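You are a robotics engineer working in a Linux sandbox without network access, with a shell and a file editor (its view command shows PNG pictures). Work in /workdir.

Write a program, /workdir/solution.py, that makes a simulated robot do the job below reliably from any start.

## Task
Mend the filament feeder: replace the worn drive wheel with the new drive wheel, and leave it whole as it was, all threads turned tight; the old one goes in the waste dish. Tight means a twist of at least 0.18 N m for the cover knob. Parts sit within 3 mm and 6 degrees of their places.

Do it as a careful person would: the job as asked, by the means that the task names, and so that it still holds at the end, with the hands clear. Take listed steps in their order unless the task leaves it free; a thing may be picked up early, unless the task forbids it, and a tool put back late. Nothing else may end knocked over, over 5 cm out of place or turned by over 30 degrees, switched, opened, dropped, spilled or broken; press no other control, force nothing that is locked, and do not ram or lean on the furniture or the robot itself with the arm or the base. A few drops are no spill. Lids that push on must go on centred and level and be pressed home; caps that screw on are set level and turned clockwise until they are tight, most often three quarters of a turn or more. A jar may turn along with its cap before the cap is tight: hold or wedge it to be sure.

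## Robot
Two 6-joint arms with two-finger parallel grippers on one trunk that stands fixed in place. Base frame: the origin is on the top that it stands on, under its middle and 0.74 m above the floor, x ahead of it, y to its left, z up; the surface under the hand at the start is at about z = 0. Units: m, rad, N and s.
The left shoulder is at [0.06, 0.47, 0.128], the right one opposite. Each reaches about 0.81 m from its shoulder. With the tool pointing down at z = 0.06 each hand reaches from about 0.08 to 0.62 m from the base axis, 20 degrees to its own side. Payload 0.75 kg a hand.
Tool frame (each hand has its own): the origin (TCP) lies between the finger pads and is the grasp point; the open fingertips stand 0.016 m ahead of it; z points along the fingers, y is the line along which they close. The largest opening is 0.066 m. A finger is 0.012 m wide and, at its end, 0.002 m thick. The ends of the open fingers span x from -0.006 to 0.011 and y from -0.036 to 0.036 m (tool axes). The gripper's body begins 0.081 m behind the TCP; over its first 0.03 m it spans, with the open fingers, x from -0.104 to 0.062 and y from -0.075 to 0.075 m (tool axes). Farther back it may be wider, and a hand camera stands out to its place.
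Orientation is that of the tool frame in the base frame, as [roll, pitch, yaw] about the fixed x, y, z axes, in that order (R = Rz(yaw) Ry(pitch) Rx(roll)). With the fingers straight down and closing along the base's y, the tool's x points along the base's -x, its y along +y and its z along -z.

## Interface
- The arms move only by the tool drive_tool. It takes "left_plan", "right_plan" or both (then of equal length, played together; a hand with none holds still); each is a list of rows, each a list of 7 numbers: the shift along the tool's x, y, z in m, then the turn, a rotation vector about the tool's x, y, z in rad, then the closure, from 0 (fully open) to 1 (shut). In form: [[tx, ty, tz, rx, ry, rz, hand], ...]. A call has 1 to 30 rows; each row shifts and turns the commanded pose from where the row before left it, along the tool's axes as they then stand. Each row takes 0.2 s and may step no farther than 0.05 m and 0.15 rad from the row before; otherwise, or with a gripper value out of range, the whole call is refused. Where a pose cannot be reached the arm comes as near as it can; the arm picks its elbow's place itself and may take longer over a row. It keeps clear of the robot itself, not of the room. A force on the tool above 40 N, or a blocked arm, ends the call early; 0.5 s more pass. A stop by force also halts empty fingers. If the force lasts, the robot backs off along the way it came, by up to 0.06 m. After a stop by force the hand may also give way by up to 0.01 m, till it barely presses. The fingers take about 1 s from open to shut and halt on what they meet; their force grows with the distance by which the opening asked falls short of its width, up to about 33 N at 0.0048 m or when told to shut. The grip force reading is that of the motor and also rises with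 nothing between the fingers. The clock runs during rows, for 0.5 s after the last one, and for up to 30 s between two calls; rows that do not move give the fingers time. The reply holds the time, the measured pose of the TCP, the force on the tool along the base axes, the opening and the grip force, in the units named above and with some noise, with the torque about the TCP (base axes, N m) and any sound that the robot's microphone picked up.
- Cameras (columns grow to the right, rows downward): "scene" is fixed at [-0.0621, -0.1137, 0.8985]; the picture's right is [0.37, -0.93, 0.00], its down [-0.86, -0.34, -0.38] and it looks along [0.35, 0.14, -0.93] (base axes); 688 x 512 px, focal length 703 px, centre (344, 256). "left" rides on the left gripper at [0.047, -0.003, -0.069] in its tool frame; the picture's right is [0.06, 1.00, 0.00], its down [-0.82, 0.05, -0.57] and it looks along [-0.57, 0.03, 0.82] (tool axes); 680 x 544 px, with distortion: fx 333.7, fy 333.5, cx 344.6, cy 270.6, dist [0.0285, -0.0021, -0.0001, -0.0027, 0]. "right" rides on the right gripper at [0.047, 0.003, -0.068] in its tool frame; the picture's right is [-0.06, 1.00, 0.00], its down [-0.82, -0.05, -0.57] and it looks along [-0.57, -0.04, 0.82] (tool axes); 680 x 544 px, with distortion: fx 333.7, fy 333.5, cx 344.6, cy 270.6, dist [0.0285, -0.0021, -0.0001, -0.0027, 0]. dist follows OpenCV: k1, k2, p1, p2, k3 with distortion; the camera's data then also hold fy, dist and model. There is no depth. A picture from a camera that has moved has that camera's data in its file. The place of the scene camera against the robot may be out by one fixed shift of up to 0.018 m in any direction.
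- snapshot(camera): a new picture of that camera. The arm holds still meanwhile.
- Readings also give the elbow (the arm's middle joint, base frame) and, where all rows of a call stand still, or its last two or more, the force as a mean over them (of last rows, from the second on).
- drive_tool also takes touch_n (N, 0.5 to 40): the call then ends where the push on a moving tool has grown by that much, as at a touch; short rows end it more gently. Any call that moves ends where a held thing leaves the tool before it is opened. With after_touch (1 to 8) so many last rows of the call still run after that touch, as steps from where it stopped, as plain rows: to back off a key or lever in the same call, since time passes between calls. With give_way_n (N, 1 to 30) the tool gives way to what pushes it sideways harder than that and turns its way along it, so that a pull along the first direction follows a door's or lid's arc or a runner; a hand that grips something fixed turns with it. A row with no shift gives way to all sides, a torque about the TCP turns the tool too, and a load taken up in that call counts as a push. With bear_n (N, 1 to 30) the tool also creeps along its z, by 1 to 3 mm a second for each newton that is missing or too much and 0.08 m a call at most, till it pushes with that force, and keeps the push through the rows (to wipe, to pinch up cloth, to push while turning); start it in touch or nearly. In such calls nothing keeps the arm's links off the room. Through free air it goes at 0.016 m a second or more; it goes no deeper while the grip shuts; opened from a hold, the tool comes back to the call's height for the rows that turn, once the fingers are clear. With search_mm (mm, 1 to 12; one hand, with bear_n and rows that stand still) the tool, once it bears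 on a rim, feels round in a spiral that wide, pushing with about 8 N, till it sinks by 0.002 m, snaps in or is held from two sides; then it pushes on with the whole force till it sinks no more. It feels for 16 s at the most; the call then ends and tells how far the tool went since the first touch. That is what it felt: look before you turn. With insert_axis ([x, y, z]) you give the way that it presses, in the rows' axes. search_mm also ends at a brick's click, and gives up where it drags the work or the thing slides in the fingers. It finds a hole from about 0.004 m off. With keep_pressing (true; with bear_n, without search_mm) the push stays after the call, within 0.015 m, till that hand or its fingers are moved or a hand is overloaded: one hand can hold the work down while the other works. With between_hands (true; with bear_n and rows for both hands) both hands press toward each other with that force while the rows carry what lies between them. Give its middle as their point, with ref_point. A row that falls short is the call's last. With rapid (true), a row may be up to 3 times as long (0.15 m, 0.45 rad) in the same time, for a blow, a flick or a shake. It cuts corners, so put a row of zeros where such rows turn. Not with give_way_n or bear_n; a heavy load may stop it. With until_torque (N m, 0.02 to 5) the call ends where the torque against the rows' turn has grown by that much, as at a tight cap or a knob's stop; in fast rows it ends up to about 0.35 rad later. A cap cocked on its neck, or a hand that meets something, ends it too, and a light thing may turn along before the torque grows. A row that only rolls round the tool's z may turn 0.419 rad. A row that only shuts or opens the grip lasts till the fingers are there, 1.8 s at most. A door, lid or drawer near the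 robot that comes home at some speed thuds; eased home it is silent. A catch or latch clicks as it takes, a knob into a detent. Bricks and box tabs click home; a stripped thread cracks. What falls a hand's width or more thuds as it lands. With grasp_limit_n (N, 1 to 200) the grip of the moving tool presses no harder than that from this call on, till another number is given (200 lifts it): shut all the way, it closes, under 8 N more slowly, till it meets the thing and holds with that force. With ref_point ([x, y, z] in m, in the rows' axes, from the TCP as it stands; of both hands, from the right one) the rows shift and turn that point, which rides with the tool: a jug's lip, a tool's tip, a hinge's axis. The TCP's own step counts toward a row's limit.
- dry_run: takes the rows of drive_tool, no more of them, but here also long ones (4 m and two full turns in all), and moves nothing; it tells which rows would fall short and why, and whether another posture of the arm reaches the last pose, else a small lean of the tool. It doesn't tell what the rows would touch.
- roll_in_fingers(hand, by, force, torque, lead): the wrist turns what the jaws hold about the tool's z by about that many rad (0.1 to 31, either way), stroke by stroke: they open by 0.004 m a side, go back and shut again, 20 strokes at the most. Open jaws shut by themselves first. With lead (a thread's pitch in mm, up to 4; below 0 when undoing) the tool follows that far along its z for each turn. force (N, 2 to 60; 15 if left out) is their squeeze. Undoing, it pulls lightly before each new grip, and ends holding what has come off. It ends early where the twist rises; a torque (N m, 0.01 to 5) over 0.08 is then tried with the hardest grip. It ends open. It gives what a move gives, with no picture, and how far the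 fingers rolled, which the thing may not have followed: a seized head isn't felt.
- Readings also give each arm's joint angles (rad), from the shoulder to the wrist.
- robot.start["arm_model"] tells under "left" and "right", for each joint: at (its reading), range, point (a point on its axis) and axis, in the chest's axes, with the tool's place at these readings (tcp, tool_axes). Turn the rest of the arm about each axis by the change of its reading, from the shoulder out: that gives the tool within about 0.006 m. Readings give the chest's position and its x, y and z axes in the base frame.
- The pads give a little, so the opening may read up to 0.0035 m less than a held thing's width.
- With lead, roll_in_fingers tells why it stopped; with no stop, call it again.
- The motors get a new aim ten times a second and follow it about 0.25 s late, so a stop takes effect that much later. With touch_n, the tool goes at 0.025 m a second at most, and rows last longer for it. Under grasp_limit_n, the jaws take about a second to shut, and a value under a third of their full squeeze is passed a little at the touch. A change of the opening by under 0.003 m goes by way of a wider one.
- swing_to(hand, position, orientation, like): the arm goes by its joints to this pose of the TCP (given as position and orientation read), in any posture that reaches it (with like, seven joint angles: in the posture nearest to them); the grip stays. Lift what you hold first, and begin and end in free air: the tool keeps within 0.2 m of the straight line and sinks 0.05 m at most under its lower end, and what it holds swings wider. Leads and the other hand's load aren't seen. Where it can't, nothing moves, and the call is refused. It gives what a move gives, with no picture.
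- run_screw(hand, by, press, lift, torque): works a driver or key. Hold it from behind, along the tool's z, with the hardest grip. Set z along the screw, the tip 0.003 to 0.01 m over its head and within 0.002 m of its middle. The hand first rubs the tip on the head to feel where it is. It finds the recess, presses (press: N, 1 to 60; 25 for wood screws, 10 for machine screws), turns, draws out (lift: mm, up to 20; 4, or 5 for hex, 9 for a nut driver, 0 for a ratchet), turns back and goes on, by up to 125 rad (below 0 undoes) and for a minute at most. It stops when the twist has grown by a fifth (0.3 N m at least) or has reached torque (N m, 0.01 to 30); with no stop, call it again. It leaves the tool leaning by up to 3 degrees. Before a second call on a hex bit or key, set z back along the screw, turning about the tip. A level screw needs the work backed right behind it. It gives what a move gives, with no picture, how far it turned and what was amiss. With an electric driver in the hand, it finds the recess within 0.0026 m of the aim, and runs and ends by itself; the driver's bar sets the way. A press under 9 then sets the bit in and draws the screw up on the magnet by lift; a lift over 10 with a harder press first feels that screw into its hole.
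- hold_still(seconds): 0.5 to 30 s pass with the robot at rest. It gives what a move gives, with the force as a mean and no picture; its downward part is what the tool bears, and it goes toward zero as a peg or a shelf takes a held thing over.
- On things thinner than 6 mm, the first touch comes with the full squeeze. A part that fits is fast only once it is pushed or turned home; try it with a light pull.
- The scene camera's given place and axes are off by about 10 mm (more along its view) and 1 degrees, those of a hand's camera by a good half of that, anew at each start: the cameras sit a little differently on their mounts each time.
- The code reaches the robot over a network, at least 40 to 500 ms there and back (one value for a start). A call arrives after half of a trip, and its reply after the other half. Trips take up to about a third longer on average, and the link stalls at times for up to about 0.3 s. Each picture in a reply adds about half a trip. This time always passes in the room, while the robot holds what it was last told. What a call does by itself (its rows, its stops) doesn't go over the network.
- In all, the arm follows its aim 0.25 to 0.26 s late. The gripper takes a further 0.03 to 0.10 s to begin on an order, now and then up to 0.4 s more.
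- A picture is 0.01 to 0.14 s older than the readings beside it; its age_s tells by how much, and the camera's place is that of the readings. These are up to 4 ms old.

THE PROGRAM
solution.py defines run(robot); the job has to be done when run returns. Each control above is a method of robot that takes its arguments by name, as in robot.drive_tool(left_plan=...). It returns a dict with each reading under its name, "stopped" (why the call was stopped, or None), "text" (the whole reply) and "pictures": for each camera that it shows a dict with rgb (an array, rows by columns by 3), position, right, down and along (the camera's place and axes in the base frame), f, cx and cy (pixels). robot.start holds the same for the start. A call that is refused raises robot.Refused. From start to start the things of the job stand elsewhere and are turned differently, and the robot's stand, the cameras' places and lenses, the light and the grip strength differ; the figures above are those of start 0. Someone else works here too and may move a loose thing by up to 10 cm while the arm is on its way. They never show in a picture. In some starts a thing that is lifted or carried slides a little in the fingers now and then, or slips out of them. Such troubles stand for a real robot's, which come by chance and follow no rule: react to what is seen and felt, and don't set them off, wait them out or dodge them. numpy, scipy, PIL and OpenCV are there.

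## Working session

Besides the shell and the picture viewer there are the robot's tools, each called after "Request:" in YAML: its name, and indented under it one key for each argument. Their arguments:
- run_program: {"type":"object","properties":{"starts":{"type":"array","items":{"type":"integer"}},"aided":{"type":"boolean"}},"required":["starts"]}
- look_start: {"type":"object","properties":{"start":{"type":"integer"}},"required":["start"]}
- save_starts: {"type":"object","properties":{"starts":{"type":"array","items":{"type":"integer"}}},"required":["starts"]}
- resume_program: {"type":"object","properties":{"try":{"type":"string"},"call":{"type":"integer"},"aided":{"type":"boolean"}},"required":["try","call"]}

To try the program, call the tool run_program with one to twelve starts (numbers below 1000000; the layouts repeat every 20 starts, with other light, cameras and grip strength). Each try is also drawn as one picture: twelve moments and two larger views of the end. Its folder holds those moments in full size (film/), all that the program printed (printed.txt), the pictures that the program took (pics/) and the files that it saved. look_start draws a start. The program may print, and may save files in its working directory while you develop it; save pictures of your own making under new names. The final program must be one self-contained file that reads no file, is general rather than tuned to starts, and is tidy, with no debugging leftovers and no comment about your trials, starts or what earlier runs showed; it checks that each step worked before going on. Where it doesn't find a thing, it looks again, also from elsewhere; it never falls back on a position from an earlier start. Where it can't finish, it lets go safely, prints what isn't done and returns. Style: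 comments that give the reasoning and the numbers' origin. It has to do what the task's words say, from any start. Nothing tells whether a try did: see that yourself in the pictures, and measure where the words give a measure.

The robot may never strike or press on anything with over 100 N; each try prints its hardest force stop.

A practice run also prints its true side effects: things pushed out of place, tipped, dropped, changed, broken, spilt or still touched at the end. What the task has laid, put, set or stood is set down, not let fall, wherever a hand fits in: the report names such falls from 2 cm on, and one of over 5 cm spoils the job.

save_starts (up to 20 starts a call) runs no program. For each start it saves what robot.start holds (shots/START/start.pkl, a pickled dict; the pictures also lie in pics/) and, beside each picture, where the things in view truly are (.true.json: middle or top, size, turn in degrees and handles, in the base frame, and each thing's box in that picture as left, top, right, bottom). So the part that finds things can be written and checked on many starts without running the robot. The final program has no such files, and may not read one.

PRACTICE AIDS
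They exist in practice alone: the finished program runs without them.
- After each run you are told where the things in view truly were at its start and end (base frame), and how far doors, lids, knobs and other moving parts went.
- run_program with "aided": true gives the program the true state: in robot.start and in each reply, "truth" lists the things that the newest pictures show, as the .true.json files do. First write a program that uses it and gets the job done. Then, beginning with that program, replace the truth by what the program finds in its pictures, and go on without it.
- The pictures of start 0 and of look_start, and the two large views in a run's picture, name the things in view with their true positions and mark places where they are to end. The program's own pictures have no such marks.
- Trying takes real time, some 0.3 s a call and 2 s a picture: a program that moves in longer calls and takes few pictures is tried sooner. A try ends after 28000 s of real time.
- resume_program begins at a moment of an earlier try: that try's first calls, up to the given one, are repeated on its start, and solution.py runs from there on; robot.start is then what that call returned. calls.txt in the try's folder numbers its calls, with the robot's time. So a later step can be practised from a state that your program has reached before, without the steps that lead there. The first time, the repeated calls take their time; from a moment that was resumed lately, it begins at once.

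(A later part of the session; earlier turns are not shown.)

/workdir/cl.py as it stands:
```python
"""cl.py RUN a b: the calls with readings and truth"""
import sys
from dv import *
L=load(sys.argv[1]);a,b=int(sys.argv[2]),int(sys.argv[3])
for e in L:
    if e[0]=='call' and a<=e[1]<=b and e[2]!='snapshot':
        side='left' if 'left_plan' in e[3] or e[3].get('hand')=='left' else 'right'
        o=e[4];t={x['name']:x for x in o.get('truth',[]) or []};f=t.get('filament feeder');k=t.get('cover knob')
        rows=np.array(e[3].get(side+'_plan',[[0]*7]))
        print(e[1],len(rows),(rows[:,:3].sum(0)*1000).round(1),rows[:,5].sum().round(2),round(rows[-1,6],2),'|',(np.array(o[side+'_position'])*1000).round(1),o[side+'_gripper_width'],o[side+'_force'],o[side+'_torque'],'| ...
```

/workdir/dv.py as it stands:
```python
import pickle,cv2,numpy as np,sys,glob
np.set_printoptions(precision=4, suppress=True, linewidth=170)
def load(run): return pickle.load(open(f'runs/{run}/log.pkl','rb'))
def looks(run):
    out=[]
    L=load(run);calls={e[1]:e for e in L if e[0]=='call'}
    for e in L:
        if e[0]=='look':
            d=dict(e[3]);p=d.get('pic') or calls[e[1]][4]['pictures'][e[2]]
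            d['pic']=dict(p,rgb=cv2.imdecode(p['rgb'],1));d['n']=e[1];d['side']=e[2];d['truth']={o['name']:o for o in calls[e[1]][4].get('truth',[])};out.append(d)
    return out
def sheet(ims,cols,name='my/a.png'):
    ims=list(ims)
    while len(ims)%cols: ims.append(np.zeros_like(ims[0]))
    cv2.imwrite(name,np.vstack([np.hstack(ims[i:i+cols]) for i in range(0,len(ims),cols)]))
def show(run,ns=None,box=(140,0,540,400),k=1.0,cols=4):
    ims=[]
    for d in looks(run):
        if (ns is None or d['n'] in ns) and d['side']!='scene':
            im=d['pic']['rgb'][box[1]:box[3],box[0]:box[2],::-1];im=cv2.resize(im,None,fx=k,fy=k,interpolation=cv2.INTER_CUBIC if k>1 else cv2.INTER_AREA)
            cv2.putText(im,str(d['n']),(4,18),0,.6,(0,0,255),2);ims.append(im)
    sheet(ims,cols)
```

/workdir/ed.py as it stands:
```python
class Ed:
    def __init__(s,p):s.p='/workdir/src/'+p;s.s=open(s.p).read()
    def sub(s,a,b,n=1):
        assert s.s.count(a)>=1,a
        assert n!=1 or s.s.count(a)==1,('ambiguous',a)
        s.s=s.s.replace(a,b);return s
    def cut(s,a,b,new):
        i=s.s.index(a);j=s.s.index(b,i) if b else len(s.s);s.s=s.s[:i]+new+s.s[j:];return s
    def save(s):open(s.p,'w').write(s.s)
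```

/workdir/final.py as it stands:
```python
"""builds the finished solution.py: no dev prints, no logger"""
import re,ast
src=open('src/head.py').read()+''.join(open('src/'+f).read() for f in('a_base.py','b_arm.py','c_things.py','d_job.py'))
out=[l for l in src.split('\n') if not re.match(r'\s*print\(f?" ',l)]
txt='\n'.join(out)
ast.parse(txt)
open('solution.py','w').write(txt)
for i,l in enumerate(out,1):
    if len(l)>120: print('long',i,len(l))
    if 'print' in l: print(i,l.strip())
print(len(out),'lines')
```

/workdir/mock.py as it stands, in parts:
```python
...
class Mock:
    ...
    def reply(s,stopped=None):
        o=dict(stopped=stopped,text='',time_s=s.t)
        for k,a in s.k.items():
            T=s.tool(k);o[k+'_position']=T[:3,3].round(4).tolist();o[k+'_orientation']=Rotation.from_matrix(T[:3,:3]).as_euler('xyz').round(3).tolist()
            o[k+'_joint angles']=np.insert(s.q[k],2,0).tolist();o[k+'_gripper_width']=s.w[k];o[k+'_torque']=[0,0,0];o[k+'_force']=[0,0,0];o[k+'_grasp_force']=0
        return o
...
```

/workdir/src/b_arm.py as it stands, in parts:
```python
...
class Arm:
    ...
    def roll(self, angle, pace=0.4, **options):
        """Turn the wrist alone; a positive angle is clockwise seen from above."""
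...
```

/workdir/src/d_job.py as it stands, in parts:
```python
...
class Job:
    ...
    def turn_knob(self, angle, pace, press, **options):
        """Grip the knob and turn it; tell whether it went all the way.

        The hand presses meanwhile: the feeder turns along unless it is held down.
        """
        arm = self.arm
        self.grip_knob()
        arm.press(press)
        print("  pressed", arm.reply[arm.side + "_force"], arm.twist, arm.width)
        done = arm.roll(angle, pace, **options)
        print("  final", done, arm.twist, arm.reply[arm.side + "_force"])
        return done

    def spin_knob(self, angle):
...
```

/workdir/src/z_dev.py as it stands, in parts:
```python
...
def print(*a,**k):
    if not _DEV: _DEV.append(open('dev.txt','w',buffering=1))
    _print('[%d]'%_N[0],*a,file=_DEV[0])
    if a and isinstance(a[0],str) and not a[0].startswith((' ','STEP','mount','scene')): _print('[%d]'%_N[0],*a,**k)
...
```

```bash
cd /workdir && cp -r src old/src_13 && python3 - <<'E'
from ed import Ed
Ed('d_job.py').sub('''        done = arm.roll(angle, pace, **options)
        print("  final", done, arm.twist, arm.reply[arm.side + "_force"])
        return done
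''','''        return arm.roll(angle, pace, **options)
''').save()
E
python3 final.py; ls runs | tail -14; python3 cl.py 048_start639 120 142 2>&1 | cut -c1-220
```

```text
1704 print(f"Trouble: {trouble}.")
1727 print(f"Giving up: {trouble}.")
1729 print("Not done: " + "; ".join(job.undone()) + "." if job.undone() else "Done.")
1730 lines
047_start677
047_start678
048_start619
048_start639
048_start648
048_start657
048_start677
048_start683
048_start687
048_start688
048_start690
048_start691
048_start692
048_start698
120 30 [0. 0. 0.] -3.14 1.0 | [382.1 -13.4 113.9] 0.0257 [-6.9, -9.1, 0.8] [0.01, -0.02, -0.03] | ([0.367, -0.028, 0.05], 123.0) -3.0 
121 2 [-0.3 -0.4 -9.6] -0.0 0.42 | [382.6 -13.2 111.6] 0.0387 [-3.2, -4.8, -2.8] [0.14, -0.03, 0.0] | ([0.367, -0.028, 0.05], 123.0) -3.0 
122 9 [0. 0. 0.] 3.14 0.42 | [382.2 -13.6 110.8] 0.0387 [-0.3, 0.2, -0.7] [-0.05, -0.05, 0.04] | ([0.367, -0.028, 0.05], 123.0) -3.0 
124 2 [0. 0. 0.] 0.0 1.0 | [382.6 -13.9 111.7] 0.026 [-1.9, -3.2, 1.1] [0.08, -0.02, 0.03] | ([0.367, -0.028, 0.05], 123.0) -3.0 
125 2 [-0.4 -1.3 11.4] 0.0 1.0 | [382.8 -13.6 111.3] 0.026 [7.0, 10.9, 13.2] [-0.37, 0.18, 0.05] | ([0.367, -0.028, 0.05], 123.0) -3.0 
126 30 [0. 0. 0.] -3.14 1.0 | [381.6 -13.4 111.5] 0.026 [0.7, 2.2, 6.5] [-0.1, 0.02, -0.06] | ([0.367, -0.028, 0.05], 123.0) 177.0 
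127 2 [-0.8 -0.9 -9. ] -0.0 0.42 | [382.2 -13.2 109.5] 0.0387 [5.5, 6.5, 2.7] [-0.06, 0.08, 0.01] | ([0.367, -0.028, 0.05], 123.0) 177.0 
128 2 [ 0.5 -1.1 -2.8] -0.0 0.42 | [382.4 -13.  113.2] 0.0387 [-6.2, -7.7, -3.0] [0.1, -0.02, 0.01] | ([0.367, -0.028, 0.05], 123.0) 177.0 
129 9 [0. 0. 0.] 3.14 0.42 | [383.1 -12.5 113.4] 0.0387 [3.4, 6.7, 1.8] [-0.17, 0.01, 0.03] | ([0.367, -0.028, 0.05], 123.0) 177.0 
131 2 [-1.2 -1.5 11.1] 0.02 0.42 | [382.4 -14.3 109.6] 0.0387 [-10.4, -14.9, -3.5] [0.12, -0.19, 0.05] | ([0.367, -0.028, 0.05], 123.0) 177.0 
132 2 [  0.9   0.5 -13.7] -0.0 0.42 | [383.1 -13.7 117.2] 0.0387 [-6.0, -8.8, -2.8] [0.06, 0.02, 0.0] | ([0.367, -0.028, 0.05], 123.0) 177.0 
133 2 [-0.1 -1.2  8.5] 0.0 0.42 | [382.2 -15.2 102.5] 0.0387 [-3.5, -5.4, -3.8] [0.19, -0.08, 0.02] | ([0.367, -0.028, 0.05], 123.0) 177.0 
134 2 [ -0.3   1.2 -13.6] -0.0 0.42 | [383.2 -13.7 123. ] 0.0387 [-8.4, -11.7, -4.8] [0.16, -0.18, -0.02] | ([0.367, -0.028, 0.05], 123.0) 177.0 
135 2 [0. 0. 0.] 0.0 1.0 | [382.7 -13.2 120.3] 0.0 [7.0, 10.5, 5.1] [-0.16, 0.21, 0.03] | ([0.367, -0.028, 0.05], 123.0) 152.0 
136 2 [ 0.8 -0.4  4.6] -0.0 0.85 | [383.5 -12.4 120.5] 0.0096 [-3.7, -3.9, -0.1] [0.2, -0.14, -0.05] | ([0.367, -0.028, 0.05], 123.0) 161.0 
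137 3 [ -0.4   2.1 -19.8] -0.0 0.85 | [382.9 -13.1 142.9] 0.0099 [-11.1, -16.4, -4.4] [0.18, -0.13, -0.01] | ([0.367, -0.028, 0.05], 123.0) 161.0 
138 2 [ 10.1 -19.8 -23.8] -0.09 0.85 | [366.8 -25.9 147. ] 0.0099 [12.2, 16.5, 3.8] [-0.17, 0.1, -0.02] | ([0.367, -0.028, 0.05], 123.0) 161.0 
139 2 [0. 0. 0.] 0.0 0.0 | [366.  -25.8 147.5] 0.0657 [5.4, 6.2, -0.3] [0.04, 0.05, 0.03] | ([0.367, -0.028, 0.05], 123.0) 161.0 
141 2 [-11.   18.8  15.8] 0.01 0.0 | [380.7 -11.4 151.1] 0.0657 [-11.5, -15.8, -5.1] [0.23, -0.1, -0.03] | ([0.367, -0.028, 0.05], 123.0) 161.0 
```

```bash
cd /workdir; cat pv.py; cat cl.py
```

```text
"""pv.py RUN first last [crop] : sheet of the hand pictures of those calls (works without log.pkl)"""
import glob,os,json,sys
from PIL import Image, ImageDraw
run,a,b=sys.argv[1],int(sys.argv[2]),int(sys.argv[3])
box=eval(sys.argv[4]) if len(sys.argv)>4 else (0,0,680,544)
calls=[l.split() for l in open(f'runs/{run}/calls.txt')]
snaps=[c for c in calls if c[3]=='snapshot']
pics=[p for p in sorted(glob.glob(f'runs/{run}/pics/*.png'),key=lambda p:int(os.path.basename(p).split('_')[0])) if not os.path.basename(p).startswith('000')]
sel=[(c,p) for c,p in zip(snaps[len(snaps)-len(pics):],pics) if a<=int(c[0])<=b]
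W=450;H=int(W*(box[3]-box[1])/(box[2]-box[0]));n=min(4,len(sel))
im=Image.new('RGB',(W*n,H*((len(sel)+n-1)//n)))
for i,(c,p) in enumerate(sel):
    q=Image.open(p).crop(box).resize((W,H),Image.LANCZOS);ImageDraw.Draw(q).text((5,5),c[0],fill=(255,255,0));im.paste(q,((i%n)*W,(i//n)*H))
    print(c[0],c[1],os.path.basename(p),json.load(open(p[:-4]+'.json'))['position'])
im.save('my/a.png')
"""cl.py RUN a b: the calls with readings and truth"""
import sys
from dv import *
L=load(sys.argv[1]);a,b=int(sys.argv[2]),int(sys.argv[3])
for e in L:
    if e[0]=='call' and a<=e[1]<=b and e[2]!='snapshot':
        side='left' if 'left_plan' in e[3] or e[3].get('hand')=='left' else 'right'
        o=e[4];t={x['name']:x for x in o.get('truth',[]) or []};f=t.get('filament feeder');k=t.get('cover knob')
        rows=np.array(e[3].get(side+'_plan',[[0]*7]))
        print(e[1],len(rows),(rows[:,:3].sum(0)*1000).round(1),rows[:,5].sum().round(2),round(rows[-1,6],2),'|',(np.array(o[side+'_position'])*1000).round(1),o[side+'_gripper_width'],o[side+'_force'],o[side+'_torque'],'|',f and (f.get('centre',f.get('middle')),f['yaw']),k and k['yaw'],(o['stopped'] or '')[28:50])
```

Request:
run_program:
  starts: [700,701,702,703,704,705,706,707,708,709,710,711]
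  aided: false

```text
start 700: the program ran to its end; ended at 850 s after 448 calls; force stops 0; side effects: none; picture: runs/049_start700/film.png
truly, at the start (base frame, m): filament feeder middle [0.204, 0.061, 0.05], turned 53.0 degrees; new drive wheel middle [0.347, 0.132, 0.008], turned 132.0 degrees; feeder cover middle [0.205, 0.06, 0.082], turned 53.0 degrees; cover knob middle [0.22, 0.048, 0.092], turned 53.0 degrees; worn drive wheel middle [0.204, 0.061, 0.068], turned 53.0 degrees; waste top [0.293, -0.105, 0.004], turned 18.0 degrees; waste dish middle [0.293, -0.105, 0.011], turned 18.0 degrees; spares dish middle [0.24, 0.253, 0.007], turned 99.0 degrees
truly, at the end (base frame, m): filament feeder middle [0.208, 0.059, 0.05], turned 49.0 degrees; new drive wheel middle [0.208, 0.059, 0.068], turned 137.0 degrees; feeder cover middle [0.209, 0.058, 0.082], turned 49.0 degrees; cover knob middle [0.223, 0.046, 0.092], turned -2.0 degrees; worn drive wheel middle [0.296, -0.102, 0.012], turned 18.0 degrees; waste top [0.296, -0.104, 0.004], turned 18.0 degrees; spares dish middle [0.24, 0.253, 0.007], turned 99.0 degrees; waste dish middle [0.296, -0.104, 0.011], turned 18.0 degrees; cloth tray middle [0.012, -0.725, 0.013], turned 90.0 degrees
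Done.

start 701: the program ran to its end; ended at 746 s after 431 calls; force stops 0; side effects: none; picture: runs/049_start701/film.png
truly, at the start (base frame, m): filament feeder middle [0.211, -0.014, 0.05], turned 120.0 degrees; new drive wheel middle [0.227, 0.134, 0.008], turned 85.0 degrees; feeder cover middle [0.212, -0.013, 0.082], turned 120.0 degrees; cover knob middle [0.228, -0.004, 0.092], turned 120.0 degrees; worn drive wheel middle [0.211, -0.014, 0.068], turned 120.0 degrees; waste top [0.269, -0.185, 0.004], turned 72.0 degrees; waste dish middle [0.269, -0.185, 0.011], turned 72.0 degrees; spares dish middle [0.325, 0.2, 0.007], turned 67.0 degrees
truly, at the end (base frame, m): filament feeder middle [0.213, -0.014, 0.05], turned 120.0 degrees; new drive wheel middle [0.213, -0.014, 0.068], turned -82.0 degrees; feeder cover middle [0.214, -0.012, 0.082], turned 120.0 degrees; cover knob middle [0.23, -0.003, 0.092], turned 87.0 degrees; worn drive wheel middle [0.27, -0.182, 0.012], turned 80.0 degrees; waste top [0.27, -0.184, 0.004], turned 72.0 degrees; spares dish middle [0.325, 0.2, 0.007], turned 67.0 degrees; waste dish middle [0.27, -0.184, 0.011], turned 72.0 degrees
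Done.

start 702: the program ran to its end; ended at 660 s after 453 calls; force stops 0; side effects: none; picture: runs/049_start702/film.png
truly, at the start (base frame, m): filament feeder middle [0.209, -0.031, 0.05], turned 59.0 degrees; new drive wheel middle [0.064, 0.184, 0.008], turned 18.0 degrees; feeder cover middle [0.21, -0.031, 0.082], turned 59.0 degrees; cover knob middle [0.226, -0.042, 0.092], turned 59.0 degrees; worn drive wheel middle [0.209, -0.031, 0.068], turned 59.0 degrees; waste top [0.192, -0.23, 0.004], turned 87.0 degrees; waste dish middle [0.192, -0.23, 0.011], turned 87.0 degrees; spares dish middle [0.213, 0.242, 0.007], turned 97.0 degrees
truly, at the end (base frame, m): filament feeder middle [0.213, -0.032, 0.05], turned 60.0 degrees; new drive wheel middle [0.214, -0.032, 0.068], turned 75.0 degrees; feeder cover middle [0.214, -0.032, 0.082], turned 60.0 degrees; cover knob middle [0.231, -0.042, 0.092], turned 155.0 degrees; worn drive wheel middle [0.197, -0.227, 0.012], turned -91.0 degrees; waste top [0.193, -0.229, 0.004], turned 87.0 degrees; spares dish middle [0.213, 0.242, 0.007], turned 97.0 degrees; waste dish middle [0.193, -0.229, 0.011], turned 87.0 degrees
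Done.

start 703: the program ran to its end; ended at 815 s after 456 calls; force stops 0; side effects: none; picture: runs/049_start703/film.png
truly, at the start (base frame, m): filament feeder middle [0.167, -0.008, 0.05], turned 99.0 degrees; new drive wheel middle [0.274, 0.238, 0.008], turned -49.0 degrees; feeder cover middle [0.168, -0.008, 0.082], turned 99.0 degrees; cover knob middle [0.188, -0.005, 0.092], turned 99.0 degrees; worn drive wheel middle [0.167, -0.008, 0.068], turned 99.0 degrees; waste top [0.155, -0.229, 0.004], turned 75.0 degrees; waste dish middle [0.155, -0.229, 0.011], turned 75.0 degrees; spares dish middle [0.145, 0.211, 0.007], turned 107.0 degrees
truly, at the end (base frame, m): filament feeder middle [0.172, -0.009, 0.05], turned 97.0 degrees; new drive wheel middle [0.172, -0.01, 0.068], turned 12.0 degrees; feeder cover middle [0.173, -0.009, 0.082], turned 96.0 degrees; cover knob middle [0.192, -0.007, 0.092], turned -145.0 degrees; worn drive wheel middle [0.152, -0.227, 0.012], turned 76.0 degrees; waste top [0.154, -0.23, 0.004], turned 75.0 degrees; green wiping cloth middle [0.244, -0.732, 0.023], its own corners [[0.283, -0.837, 0.002], [0.279, -0.749, 0.001], [0.179, -0.653, 0.001], [0.272, -0.778, 0.024]], 18% lying open; waste dish middle [0.154, -0.23, 0.011], turned 75.0 degrees; spares dish middle [0.145, 0.211, 0.007], turned 107.0 degrees
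Done.

start 704: the program ran to its end; ended at 851 s after 487 calls; force stops 0; side effects: none; picture: runs/049_start704/film.png
truly, at the start (base frame, m): filament feeder middle [0.148, 0.016, 0.05], turned 72.0 degrees; new drive wheel middle [0.15, -0.103, 0.008], turned 180.0 degrees; feeder cover middle [0.149, 0.015, 0.082], turned 72.0 degrees; cover knob middle [0.167, 0.009, 0.092], turned 72.0 degrees; worn drive wheel middle [0.148, 0.016, 0.068], turned 72.0 degrees; waste top [0.199, -0.28, 0.004], turned 56.0 degrees; waste dish middle [0.199, -0.28, 0.011], turned 56.0 degrees; spares dish middle [0.144, 0.183, 0.007], turned 62.0 degrees
truly, at the end (base frame, m): filament feeder middle [0.151, 0.017, 0.05], turned 74.0 degrees; new drive wheel middle [0.151, 0.017, 0.068], turned 147.0 degrees; feeder cover middle [0.152, 0.016, 0.082], turned 74.0 degrees; cover knob middle [0.171, 0.011, 0.092], turned 31.0 degrees; worn drive wheel middle [0.204, -0.278, 0.012], turned 61.0 degrees; waste top [0.199, -0.279, 0.004], turned 56.0 degrees; waste dish middle [0.199, -0.279, 0.011], turned 56.0 degrees; spares dish middle [0.144, 0.183, 0.007], turned 62.0 degrees
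Done.

start 705: the program ran to its end; ended at 758 s after 477 calls; force stops 0; side effects: none; picture: runs/049_start705/film.png
truly, at the start (base frame, m): filament feeder middle [0.173, 0.004, 0.05], turned -46.0 degrees; new drive wheel middle [0.289, 0.028, 0.008], turned -51.0 degrees; feeder cover middle [0.172, 0.003, 0.082], turned -46.0 degrees; cover knob middle [0.158, -0.01, 0.092], turned -46.0 degrees; worn drive wheel middle [0.173, 0.004, 0.068], turned -46.0 degrees; waste top [0.226, 0.223, 0.004], turned -111.0 degrees; spares dish middle [0.197, -0.247, 0.007], turned -53.0 degrees; waste dish middle [0.226, 0.223, 0.011], turned -111.0 degrees; cloth tray middle [0.388, 0.675, 0.013], turned -90.0 degrees
truly, at the end (base frame, m): filament feeder middle [0.171, 0.004, 0.05], turned -44.0 degrees; new drive wheel middle [0.171, 0.004, 0.068], turned 59.0 degrees; feeder cover middle [0.17, 0.003, 0.082], turned -44.0 degrees; cover knob middle [0.157, -0.011, 0.092], turned -94.0 degrees; worn drive wheel middle [0.229, 0.221, 0.012], turned 66.0 degrees; waste top [0.226, 0.222, 0.004], turned -111.0 degrees; cloth tray middle [0.388, 0.675, 0.013], turned -90.0 degrees; spares dish middle [0.197, -0.247, 0.007], turned -53.0 degrees; waste dish middle [0.226, 0.222, 0.011], turned -111.0 degrees; green wiping cloth middle [0.106, 0.682, 0.023], its own corners [[0.066, 0.787, 0.002], [0.071, 0.699, 0.001], [0.17, 0.603, 0.001], [0.078, 0.728, 0.024]], 18% lying open
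Trouble: the cover is not where it was.
Done.

start 706: the program ran to its end; ended at 731 s after 498 calls; force stops 0; side effects: none; picture: runs/049_start706/film.png
truly, at the start (base frame, m): filament feeder middle [0.356, -0.095, 0.05], turned 88.0 degrees; new drive wheel middle [0.234, 0.176, 0.008], turned 68.0 degrees; feeder cover middle [0.357, -0.095, 0.082], turned 88.0 degrees; cover knob middle [0.376, -0.096, 0.092], turned 88.0 degrees; worn drive wheel middle [0.356, -0.095, 0.068], turned 88.0 degrees; waste top [0.308, -0.247, 0.004], turned 54.0 degrees; spares dish middle [0.356, 0.165, 0.007], turned 109.0 degrees; waste dish middle [0.308, -0.247, 0.011], turned 54.0 degrees
truly, at the end (base frame, m): filament feeder middle [0.358, -0.097, 0.05], turned 88.0 degrees; new drive wheel middle [0.358, -0.096, 0.068], turned 121.0 degrees; feeder cover middle [0.36, -0.097, 0.082], turned 88.0 degrees; cover knob middle [0.379, -0.097, 0.092], turned -172.0 degrees; worn drive wheel middle [0.31, -0.245, 0.012], turned 56.0 degrees; waste top [0.309, -0.247, 0.004], turned 54.0 degrees; waste dish middle [0.309, -0.247, 0.011], turned 54.0 degrees; spares dish middle [0.356, 0.165, 0.007], turned 109.0 degrees
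Done.

start 707: the program ran to its end; ended at 723 s after 430 calls; force stops 0; side effects: none; picture: runs/049_start707/film.png
truly, at the start (base frame, m): filament feeder middle [0.214, -0.014, 0.05], turned 118.0 degrees; new drive wheel middle [0.226, 0.235, 0.008], turned -170.0 degrees; feeder cover middle [0.215, -0.014, 0.082], turned 118.0 degrees; cover knob middle [0.232, -0.005, 0.092], turned 118.0 degrees; worn drive wheel middle [0.214, -0.014, 0.068], turned 118.0 degrees; waste top [0.227, -0.291, 0.004], turned 96.0 degrees; spares dish middle [0.303, 0.139, 0.007], turned 83.0 degrees; waste dish middle [0.227, -0.291, 0.011], turned 96.0 degrees
truly, at the end (base frame, m): filament feeder middle [0.216, -0.014, 0.05], turned 120.0 degrees; new drive wheel middle [0.217, -0.014, 0.068], turned 101.0 degrees; feeder cover middle [0.217, -0.013, 0.082], turned 120.0 degrees; cover knob middle [0.234, -0.004, 0.092], turned 68.0 degrees; worn drive wheel middle [0.227, -0.285, 0.012], turned 105.0 degrees; waste top [0.229, -0.29, 0.004], turned 96.0 degrees; waste dish middle [0.229, -0.29, 0.011], turned 96.0 degrees; spares dish middle [0.303, 0.139, 0.007], turned 83.0 degrees
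Done.

start 708: the program ran to its end; ended at 828 s after 587 calls; force stops 0; side effects: none; picture: runs/049_start708/film.png
truly, at the start (base frame, m): filament feeder middle [0.145, 0.0, 0.05], turned -54.0 degrees; new drive wheel middle [0.079, -0.213, 0.008], turned -143.0 degrees; feeder cover middle [0.144, 0.0, 0.082], turned -54.0 degrees; cover knob middle [0.128, -0.012, 0.092], turned -54.0 degrees; worn drive wheel middle [0.145, 0.0, 0.068], turned -54.0 degrees; waste top [0.141, 0.213, 0.004], turned -89.0 degrees; spares dish middle [0.212, -0.3, 0.007], turned -83.0 degrees; waste dish middle [0.141, 0.213, 0.011], turned -89.0 degrees
truly, at the end (base frame, m): filament feeder middle [0.138, 0.002, 0.05], turned -61.0 degrees; new drive wheel middle [0.138, 0.002, 0.068], turned 165.0 degrees; feeder cover middle [0.137, 0.002, 0.082], turned -61.0 degrees; cover knob middle [0.12, -0.008, 0.092], turned -156.0 degrees; worn drive wheel middle [0.144, 0.208, 0.012], turned -88.0 degrees; waste top [0.141, 0.21, 0.004], turned -89.0 degrees; spares dish middle [0.212, -0.3, 0.007], turned -83.0 degrees; green wiping cloth middle [0.106, 0.682, 0.023], its own corners [[0.066, 0.787, 0.002], [0.071, 0.699, 0.001], [0.17, 0.603, 0.001], [0.078, 0.728, 0.024]], 18% lying open; waste dish middle [0.141, 0.21, 0.011], turned -89.0 degrees
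Done.

start 709: the program ran to its end; ended at 641 s after 453 calls; force stops 0; side effects: none; picture: runs/049_start709/film.png
truly, at the start (base frame, m): filament feeder middle [0.346, -0.071, 0.05], turned 90.0 degrees; new drive wheel middle [0.157, 0.015, 0.008], turned 85.0 degrees; feeder cover middle [0.347, -0.071, 0.082], turned 90.0 degrees; cover knob middle [0.367, -0.071, 0.092], turned 90.0 degrees; worn drive wheel middle [0.346, -0.071, 0.068], turned 90.0 degrees; waste top [0.232, -0.277, 0.004], turned 65.0 degrees; spares dish middle [0.329, 0.188, 0.007], turned 80.0 degrees; waste dish middle [0.232, -0.277, 0.011], turned 65.0 degrees
truly, at the end (base frame, m): filament feeder middle [0.353, -0.077, 0.05], turned 90.0 degrees; feeder cover middle [0.353, -0.076, 0.082], turned 90.0 degrees; cover knob middle [0.373, -0.077, 0.092], turned -150.0 degrees; worn drive wheel middle [0.235, -0.271, 0.012], turned 68.0 degrees; waste top [0.232, -0.276, 0.004], turned 65.0 degrees; waste dish middle [0.232, -0.276, 0.011], turned 65.0 degrees; green wiping cloth middle [0.344, -0.732, 0.023], its own corners [[0.383, -0.837, 0.002], [0.379, -0.749, 0.001], [0.279, -0.653, 0.001], [0.372, -0.778, 0.024]], 18% lying open; spares dish middle [0.329, 0.188, 0.007], turned 80.0 degrees; cloth tray middle [0.062, -0.725, 0.013], turned 90.0 degrees
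Done.

start 710: the program ran to its end; ended at 827 s after 511 calls; force stops 0; side effects: none; picture: runs/049_start710/film.png
truly, at the start (base frame, m): filament feeder middle [0.233, -0.06, 0.05], turned 49.0 degrees; new drive wheel middle [0.254, 0.157, 0.014], turned -22.0 degrees; feeder cover middle [0.233, -0.061, 0.082], turned 49.0 degrees; cover knob middle [0.248, -0.074, 0.092], turned 49.0 degrees; worn drive wheel middle [0.233, -0.06, 0.068], turned 49.0 degrees; waste top [0.252, -0.237, 0.004], turned 82.0 degrees; waste dish middle [0.252, -0.237, 0.011], turned 82.0 degrees; spares dish middle [0.226, 0.142, 0.007], turned 106.0 degrees
truly, at the end (base frame, m): filament feeder middle [0.239, -0.06, 0.05], turned 54.0 degrees; new drive wheel middle [0.239, -0.06, 0.068], turned 82.0 degrees; feeder cover middle [0.24, -0.06, 0.082], turned 55.0 degrees; cover knob middle [0.256, -0.072, 0.092], turned 3.0 degrees; worn drive wheel middle [0.255, -0.244, 0.012], turned -114.0 degrees; waste top [0.252, -0.237, 0.004], turned 82.0 degrees; waste dish middle [0.252, -0.237, 0.011], turned 82.0 degrees; spares dish middle [0.226, 0.142, 0.007], turned 106.0 degrees
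Trouble: the new wheel is not where it was.
Done.

start 711: the program ran to its end; ended at 831 s after 511 calls; force stops 0; side effects: none; picture: runs/049_start711/film.png
truly, at the start (base frame, m): filament feeder middle [0.326, 0.031, 0.05], turned -50.0 degrees; new drive wheel middle [0.29, -0.163, 0.008], turned 20.0 degrees; feeder cover middle [0.325, 0.03, 0.082], turned -50.0 degrees; cover knob middle [0.31, 0.017, 0.092], turned -50.0 degrees; worn drive wheel middle [0.326, 0.031, 0.068], turned -50.0 degrees; waste top [0.13, 0.172, 0.004], turned -78.0 degrees; waste dish middle [0.13, 0.172, 0.011], turned -78.0 degrees; spares dish middle [0.174, -0.294, 0.007], turned -112.0 degrees
truly, at the end (base frame, m): filament feeder middle [0.324, 0.029, 0.05], turned -50.0 degrees; new drive wheel middle [0.324, 0.028, 0.068], turned -5.0 degrees; feeder cover middle [0.323, 0.027, 0.082], turned -50.0 degrees; cover knob middle [0.308, 0.016, 0.092], turned -123.0 degrees; worn drive wheel middle [0.132, 0.167, 0.012], turned 103.0 degrees; waste top [0.13, 0.172, 0.004], turned -78.0 degrees; spares dish middle [0.174, -0.294, 0.007], turned -112.0 degrees; waste dish middle [0.13, 0.172, 0.011], turned -78.0 degrees
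Done.
```

```bash
cd /workdir && cp solution.py old/solution_049.py && ls runs/049_start709 runs/049_start709/film && cat runs/049_start709/printed.txt | cut -c1-400 && tail -40 runs/049_start709/calls.txt | cut -c1-160
```

```text
runs/049_start709:
calls.txt
film
film.png
pics
printed.txt
solution.py

runs/049_start709/film:
00_0s.png
01_24s.png
02_58s.png
03_88s.png
04_128s.png
05_162s.png
06_220s.png
07_270s.png
08_355s.png
09_440s.png
10_586s.png
11_641s.png
Done.
414 570.8 s drive_tool
415 573.1 s drive_tool
416 573.2 s snapshot
417 574.6 s drive_tool
418 575.9 s drive_tool
419 576.9 s drive_tool
420 585.8 s drive_tool
421 586.8 s drive_tool
422 589.1 s drive_tool
423 589.2 s snapshot
424 590.6 s drive_tool
425 591.8 s drive_tool
426 592.7 s drive_tool
427 600.9 s drive_tool
428 601.8 s drive_tool
429 604.2 s drive_tool
430 604.2 s snapshot
431 605.8 s drive_tool
432 606.8 s drive_tool
433 607.7 s drive_tool
434 609.1 s drive_tool
435 610.0 s drive_tool
436 611.7 s drive_tool
437 612.8 s drive_tool
438 612.9 s snapshot
439 614.7 s drive_tool
440 615.7 s drive_tool
441 623.8 s drive_tool
442 624.9 s drive_tool
443 626.0 s drive_tool
444 626.1 s snapshot
445 627.5 s drive_tool
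446 628.5 s drive_tool
447 629.7 s drive_tool
448 630.6 s drive_tool
449 634.4 s drive_tool
450 635.5 s drive_tool
451 635.6 s snapshot
452 637.2 s drive_tool
453 640.5 s drive_tool
```

View /workdir/runs/049_start709/film.png

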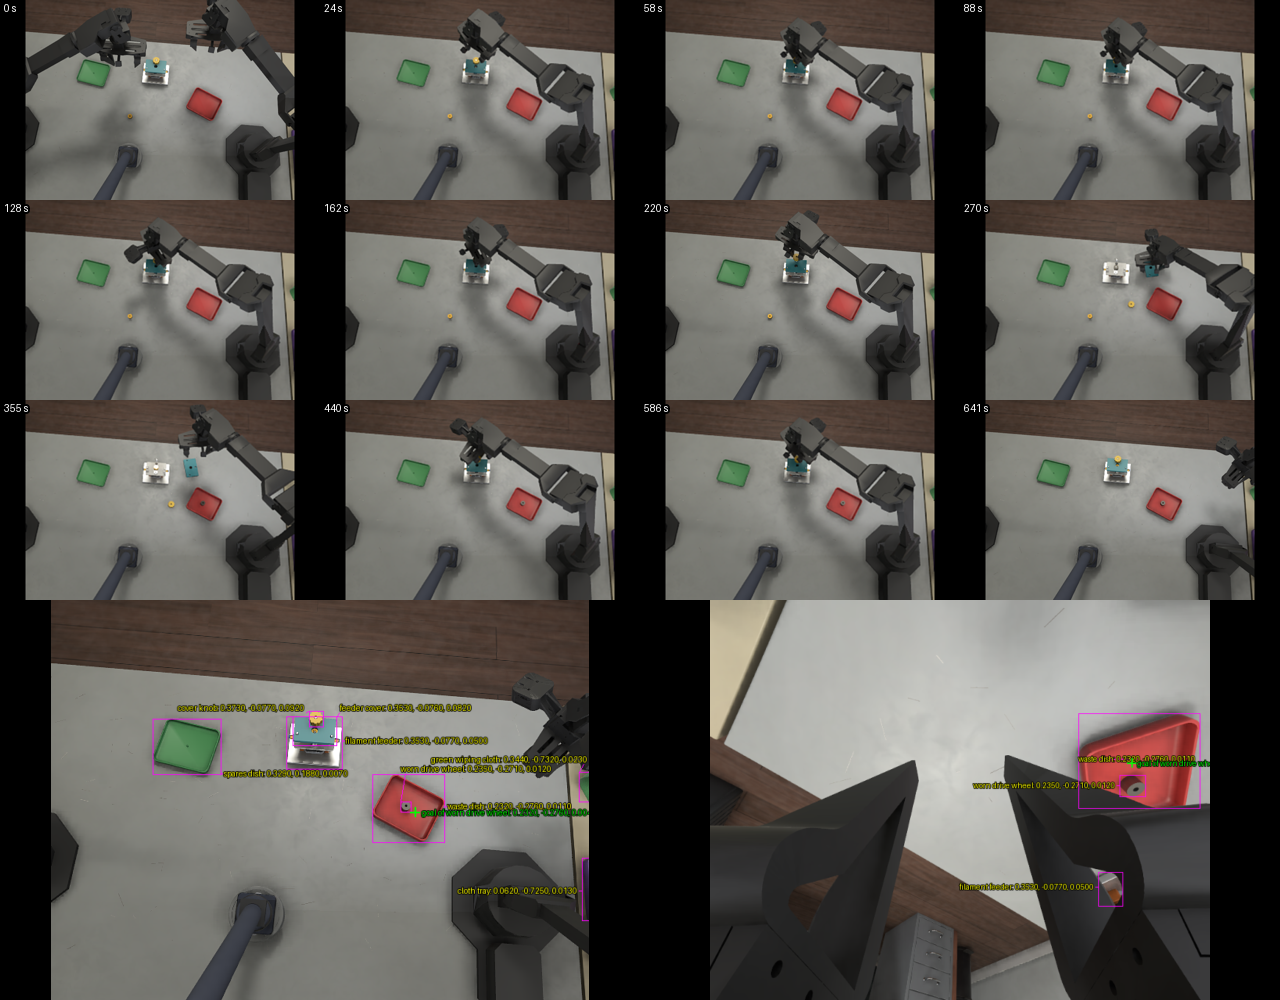

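```bash
cd /workdir && awk '$2>335 && $2<410 && $4=="snapshot"' runs/049_start709/calls.txt | tr '\n' ';'; python3 pv.py 049_start709 255 310 | cut -c1-80; cat runs/049_start708/printed.txt; awk '{print $4}' runs/049_start708/calls.txt | sort | uniq -c
```

```text
242 336.2 s snapshot;252 345.2 s snapshot;255 347.9 s snapshot;259 353.2 s snapshot;263 357.9 s snapshot;265 359.2 s snapshot;267 360.5 s snapshot;272 368.3 s snapshot;275 371.2 s snapshot;277 372.8 s snapshot;279 374.2 s snapshot;281 375.6 s snapshot;293 386.5 s snapshot;296 389.2 s snapshot;299 392.7 s snapshot;303 398.4 s snapshot;305 399.6 s snapshot;307 401.0 s snapshot;313 408.8 s snapshot;255 347.9 290_right.png [0.3068, -0.0729, 0.1746]
259 353.2 294_right.png [0.3527, -0.2468, 0.2227]
263 357.9 299_right.png [0.3405, -0.228, 0.1273]
265 359.2 301_right.png [0.3387, -0.2286, 0.1058]
267 360.5 303_right.png [0.3393, -0.2283, 0.0938]
272 368.3 308_right.png [0.2664, -0.1288, 0.2168]
275 371.2 311_right.png [0.349, -0.1306, 0.2172]
277 372.8 313_right.png [0.348, -0.1284, 0.2001]
279 374.2 316_right.png [0.3491, -0.1296, 0.1967]
281 375.6 318_right.png [0.3497, -0.1288, 0.1917]
293 386.5 330_right.png [0.3507, -0.1294, 0.1637]
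296 389.2 333_right.png [0.3512, -0.1286, 0.1829]
299 392.7 336_right.png [0.1962, -0.1881, 0.2225]
303 398.4 341_right.png [0.224, -0.1947, 0.1294]
305 399.6 343_right.png [0.2238, -0.1962, 0.1074]
307 401.0 345_right.png [0.2248, -0.1954, 0.0958]
Done.
    472 drive_tool
    115 snapshot
```

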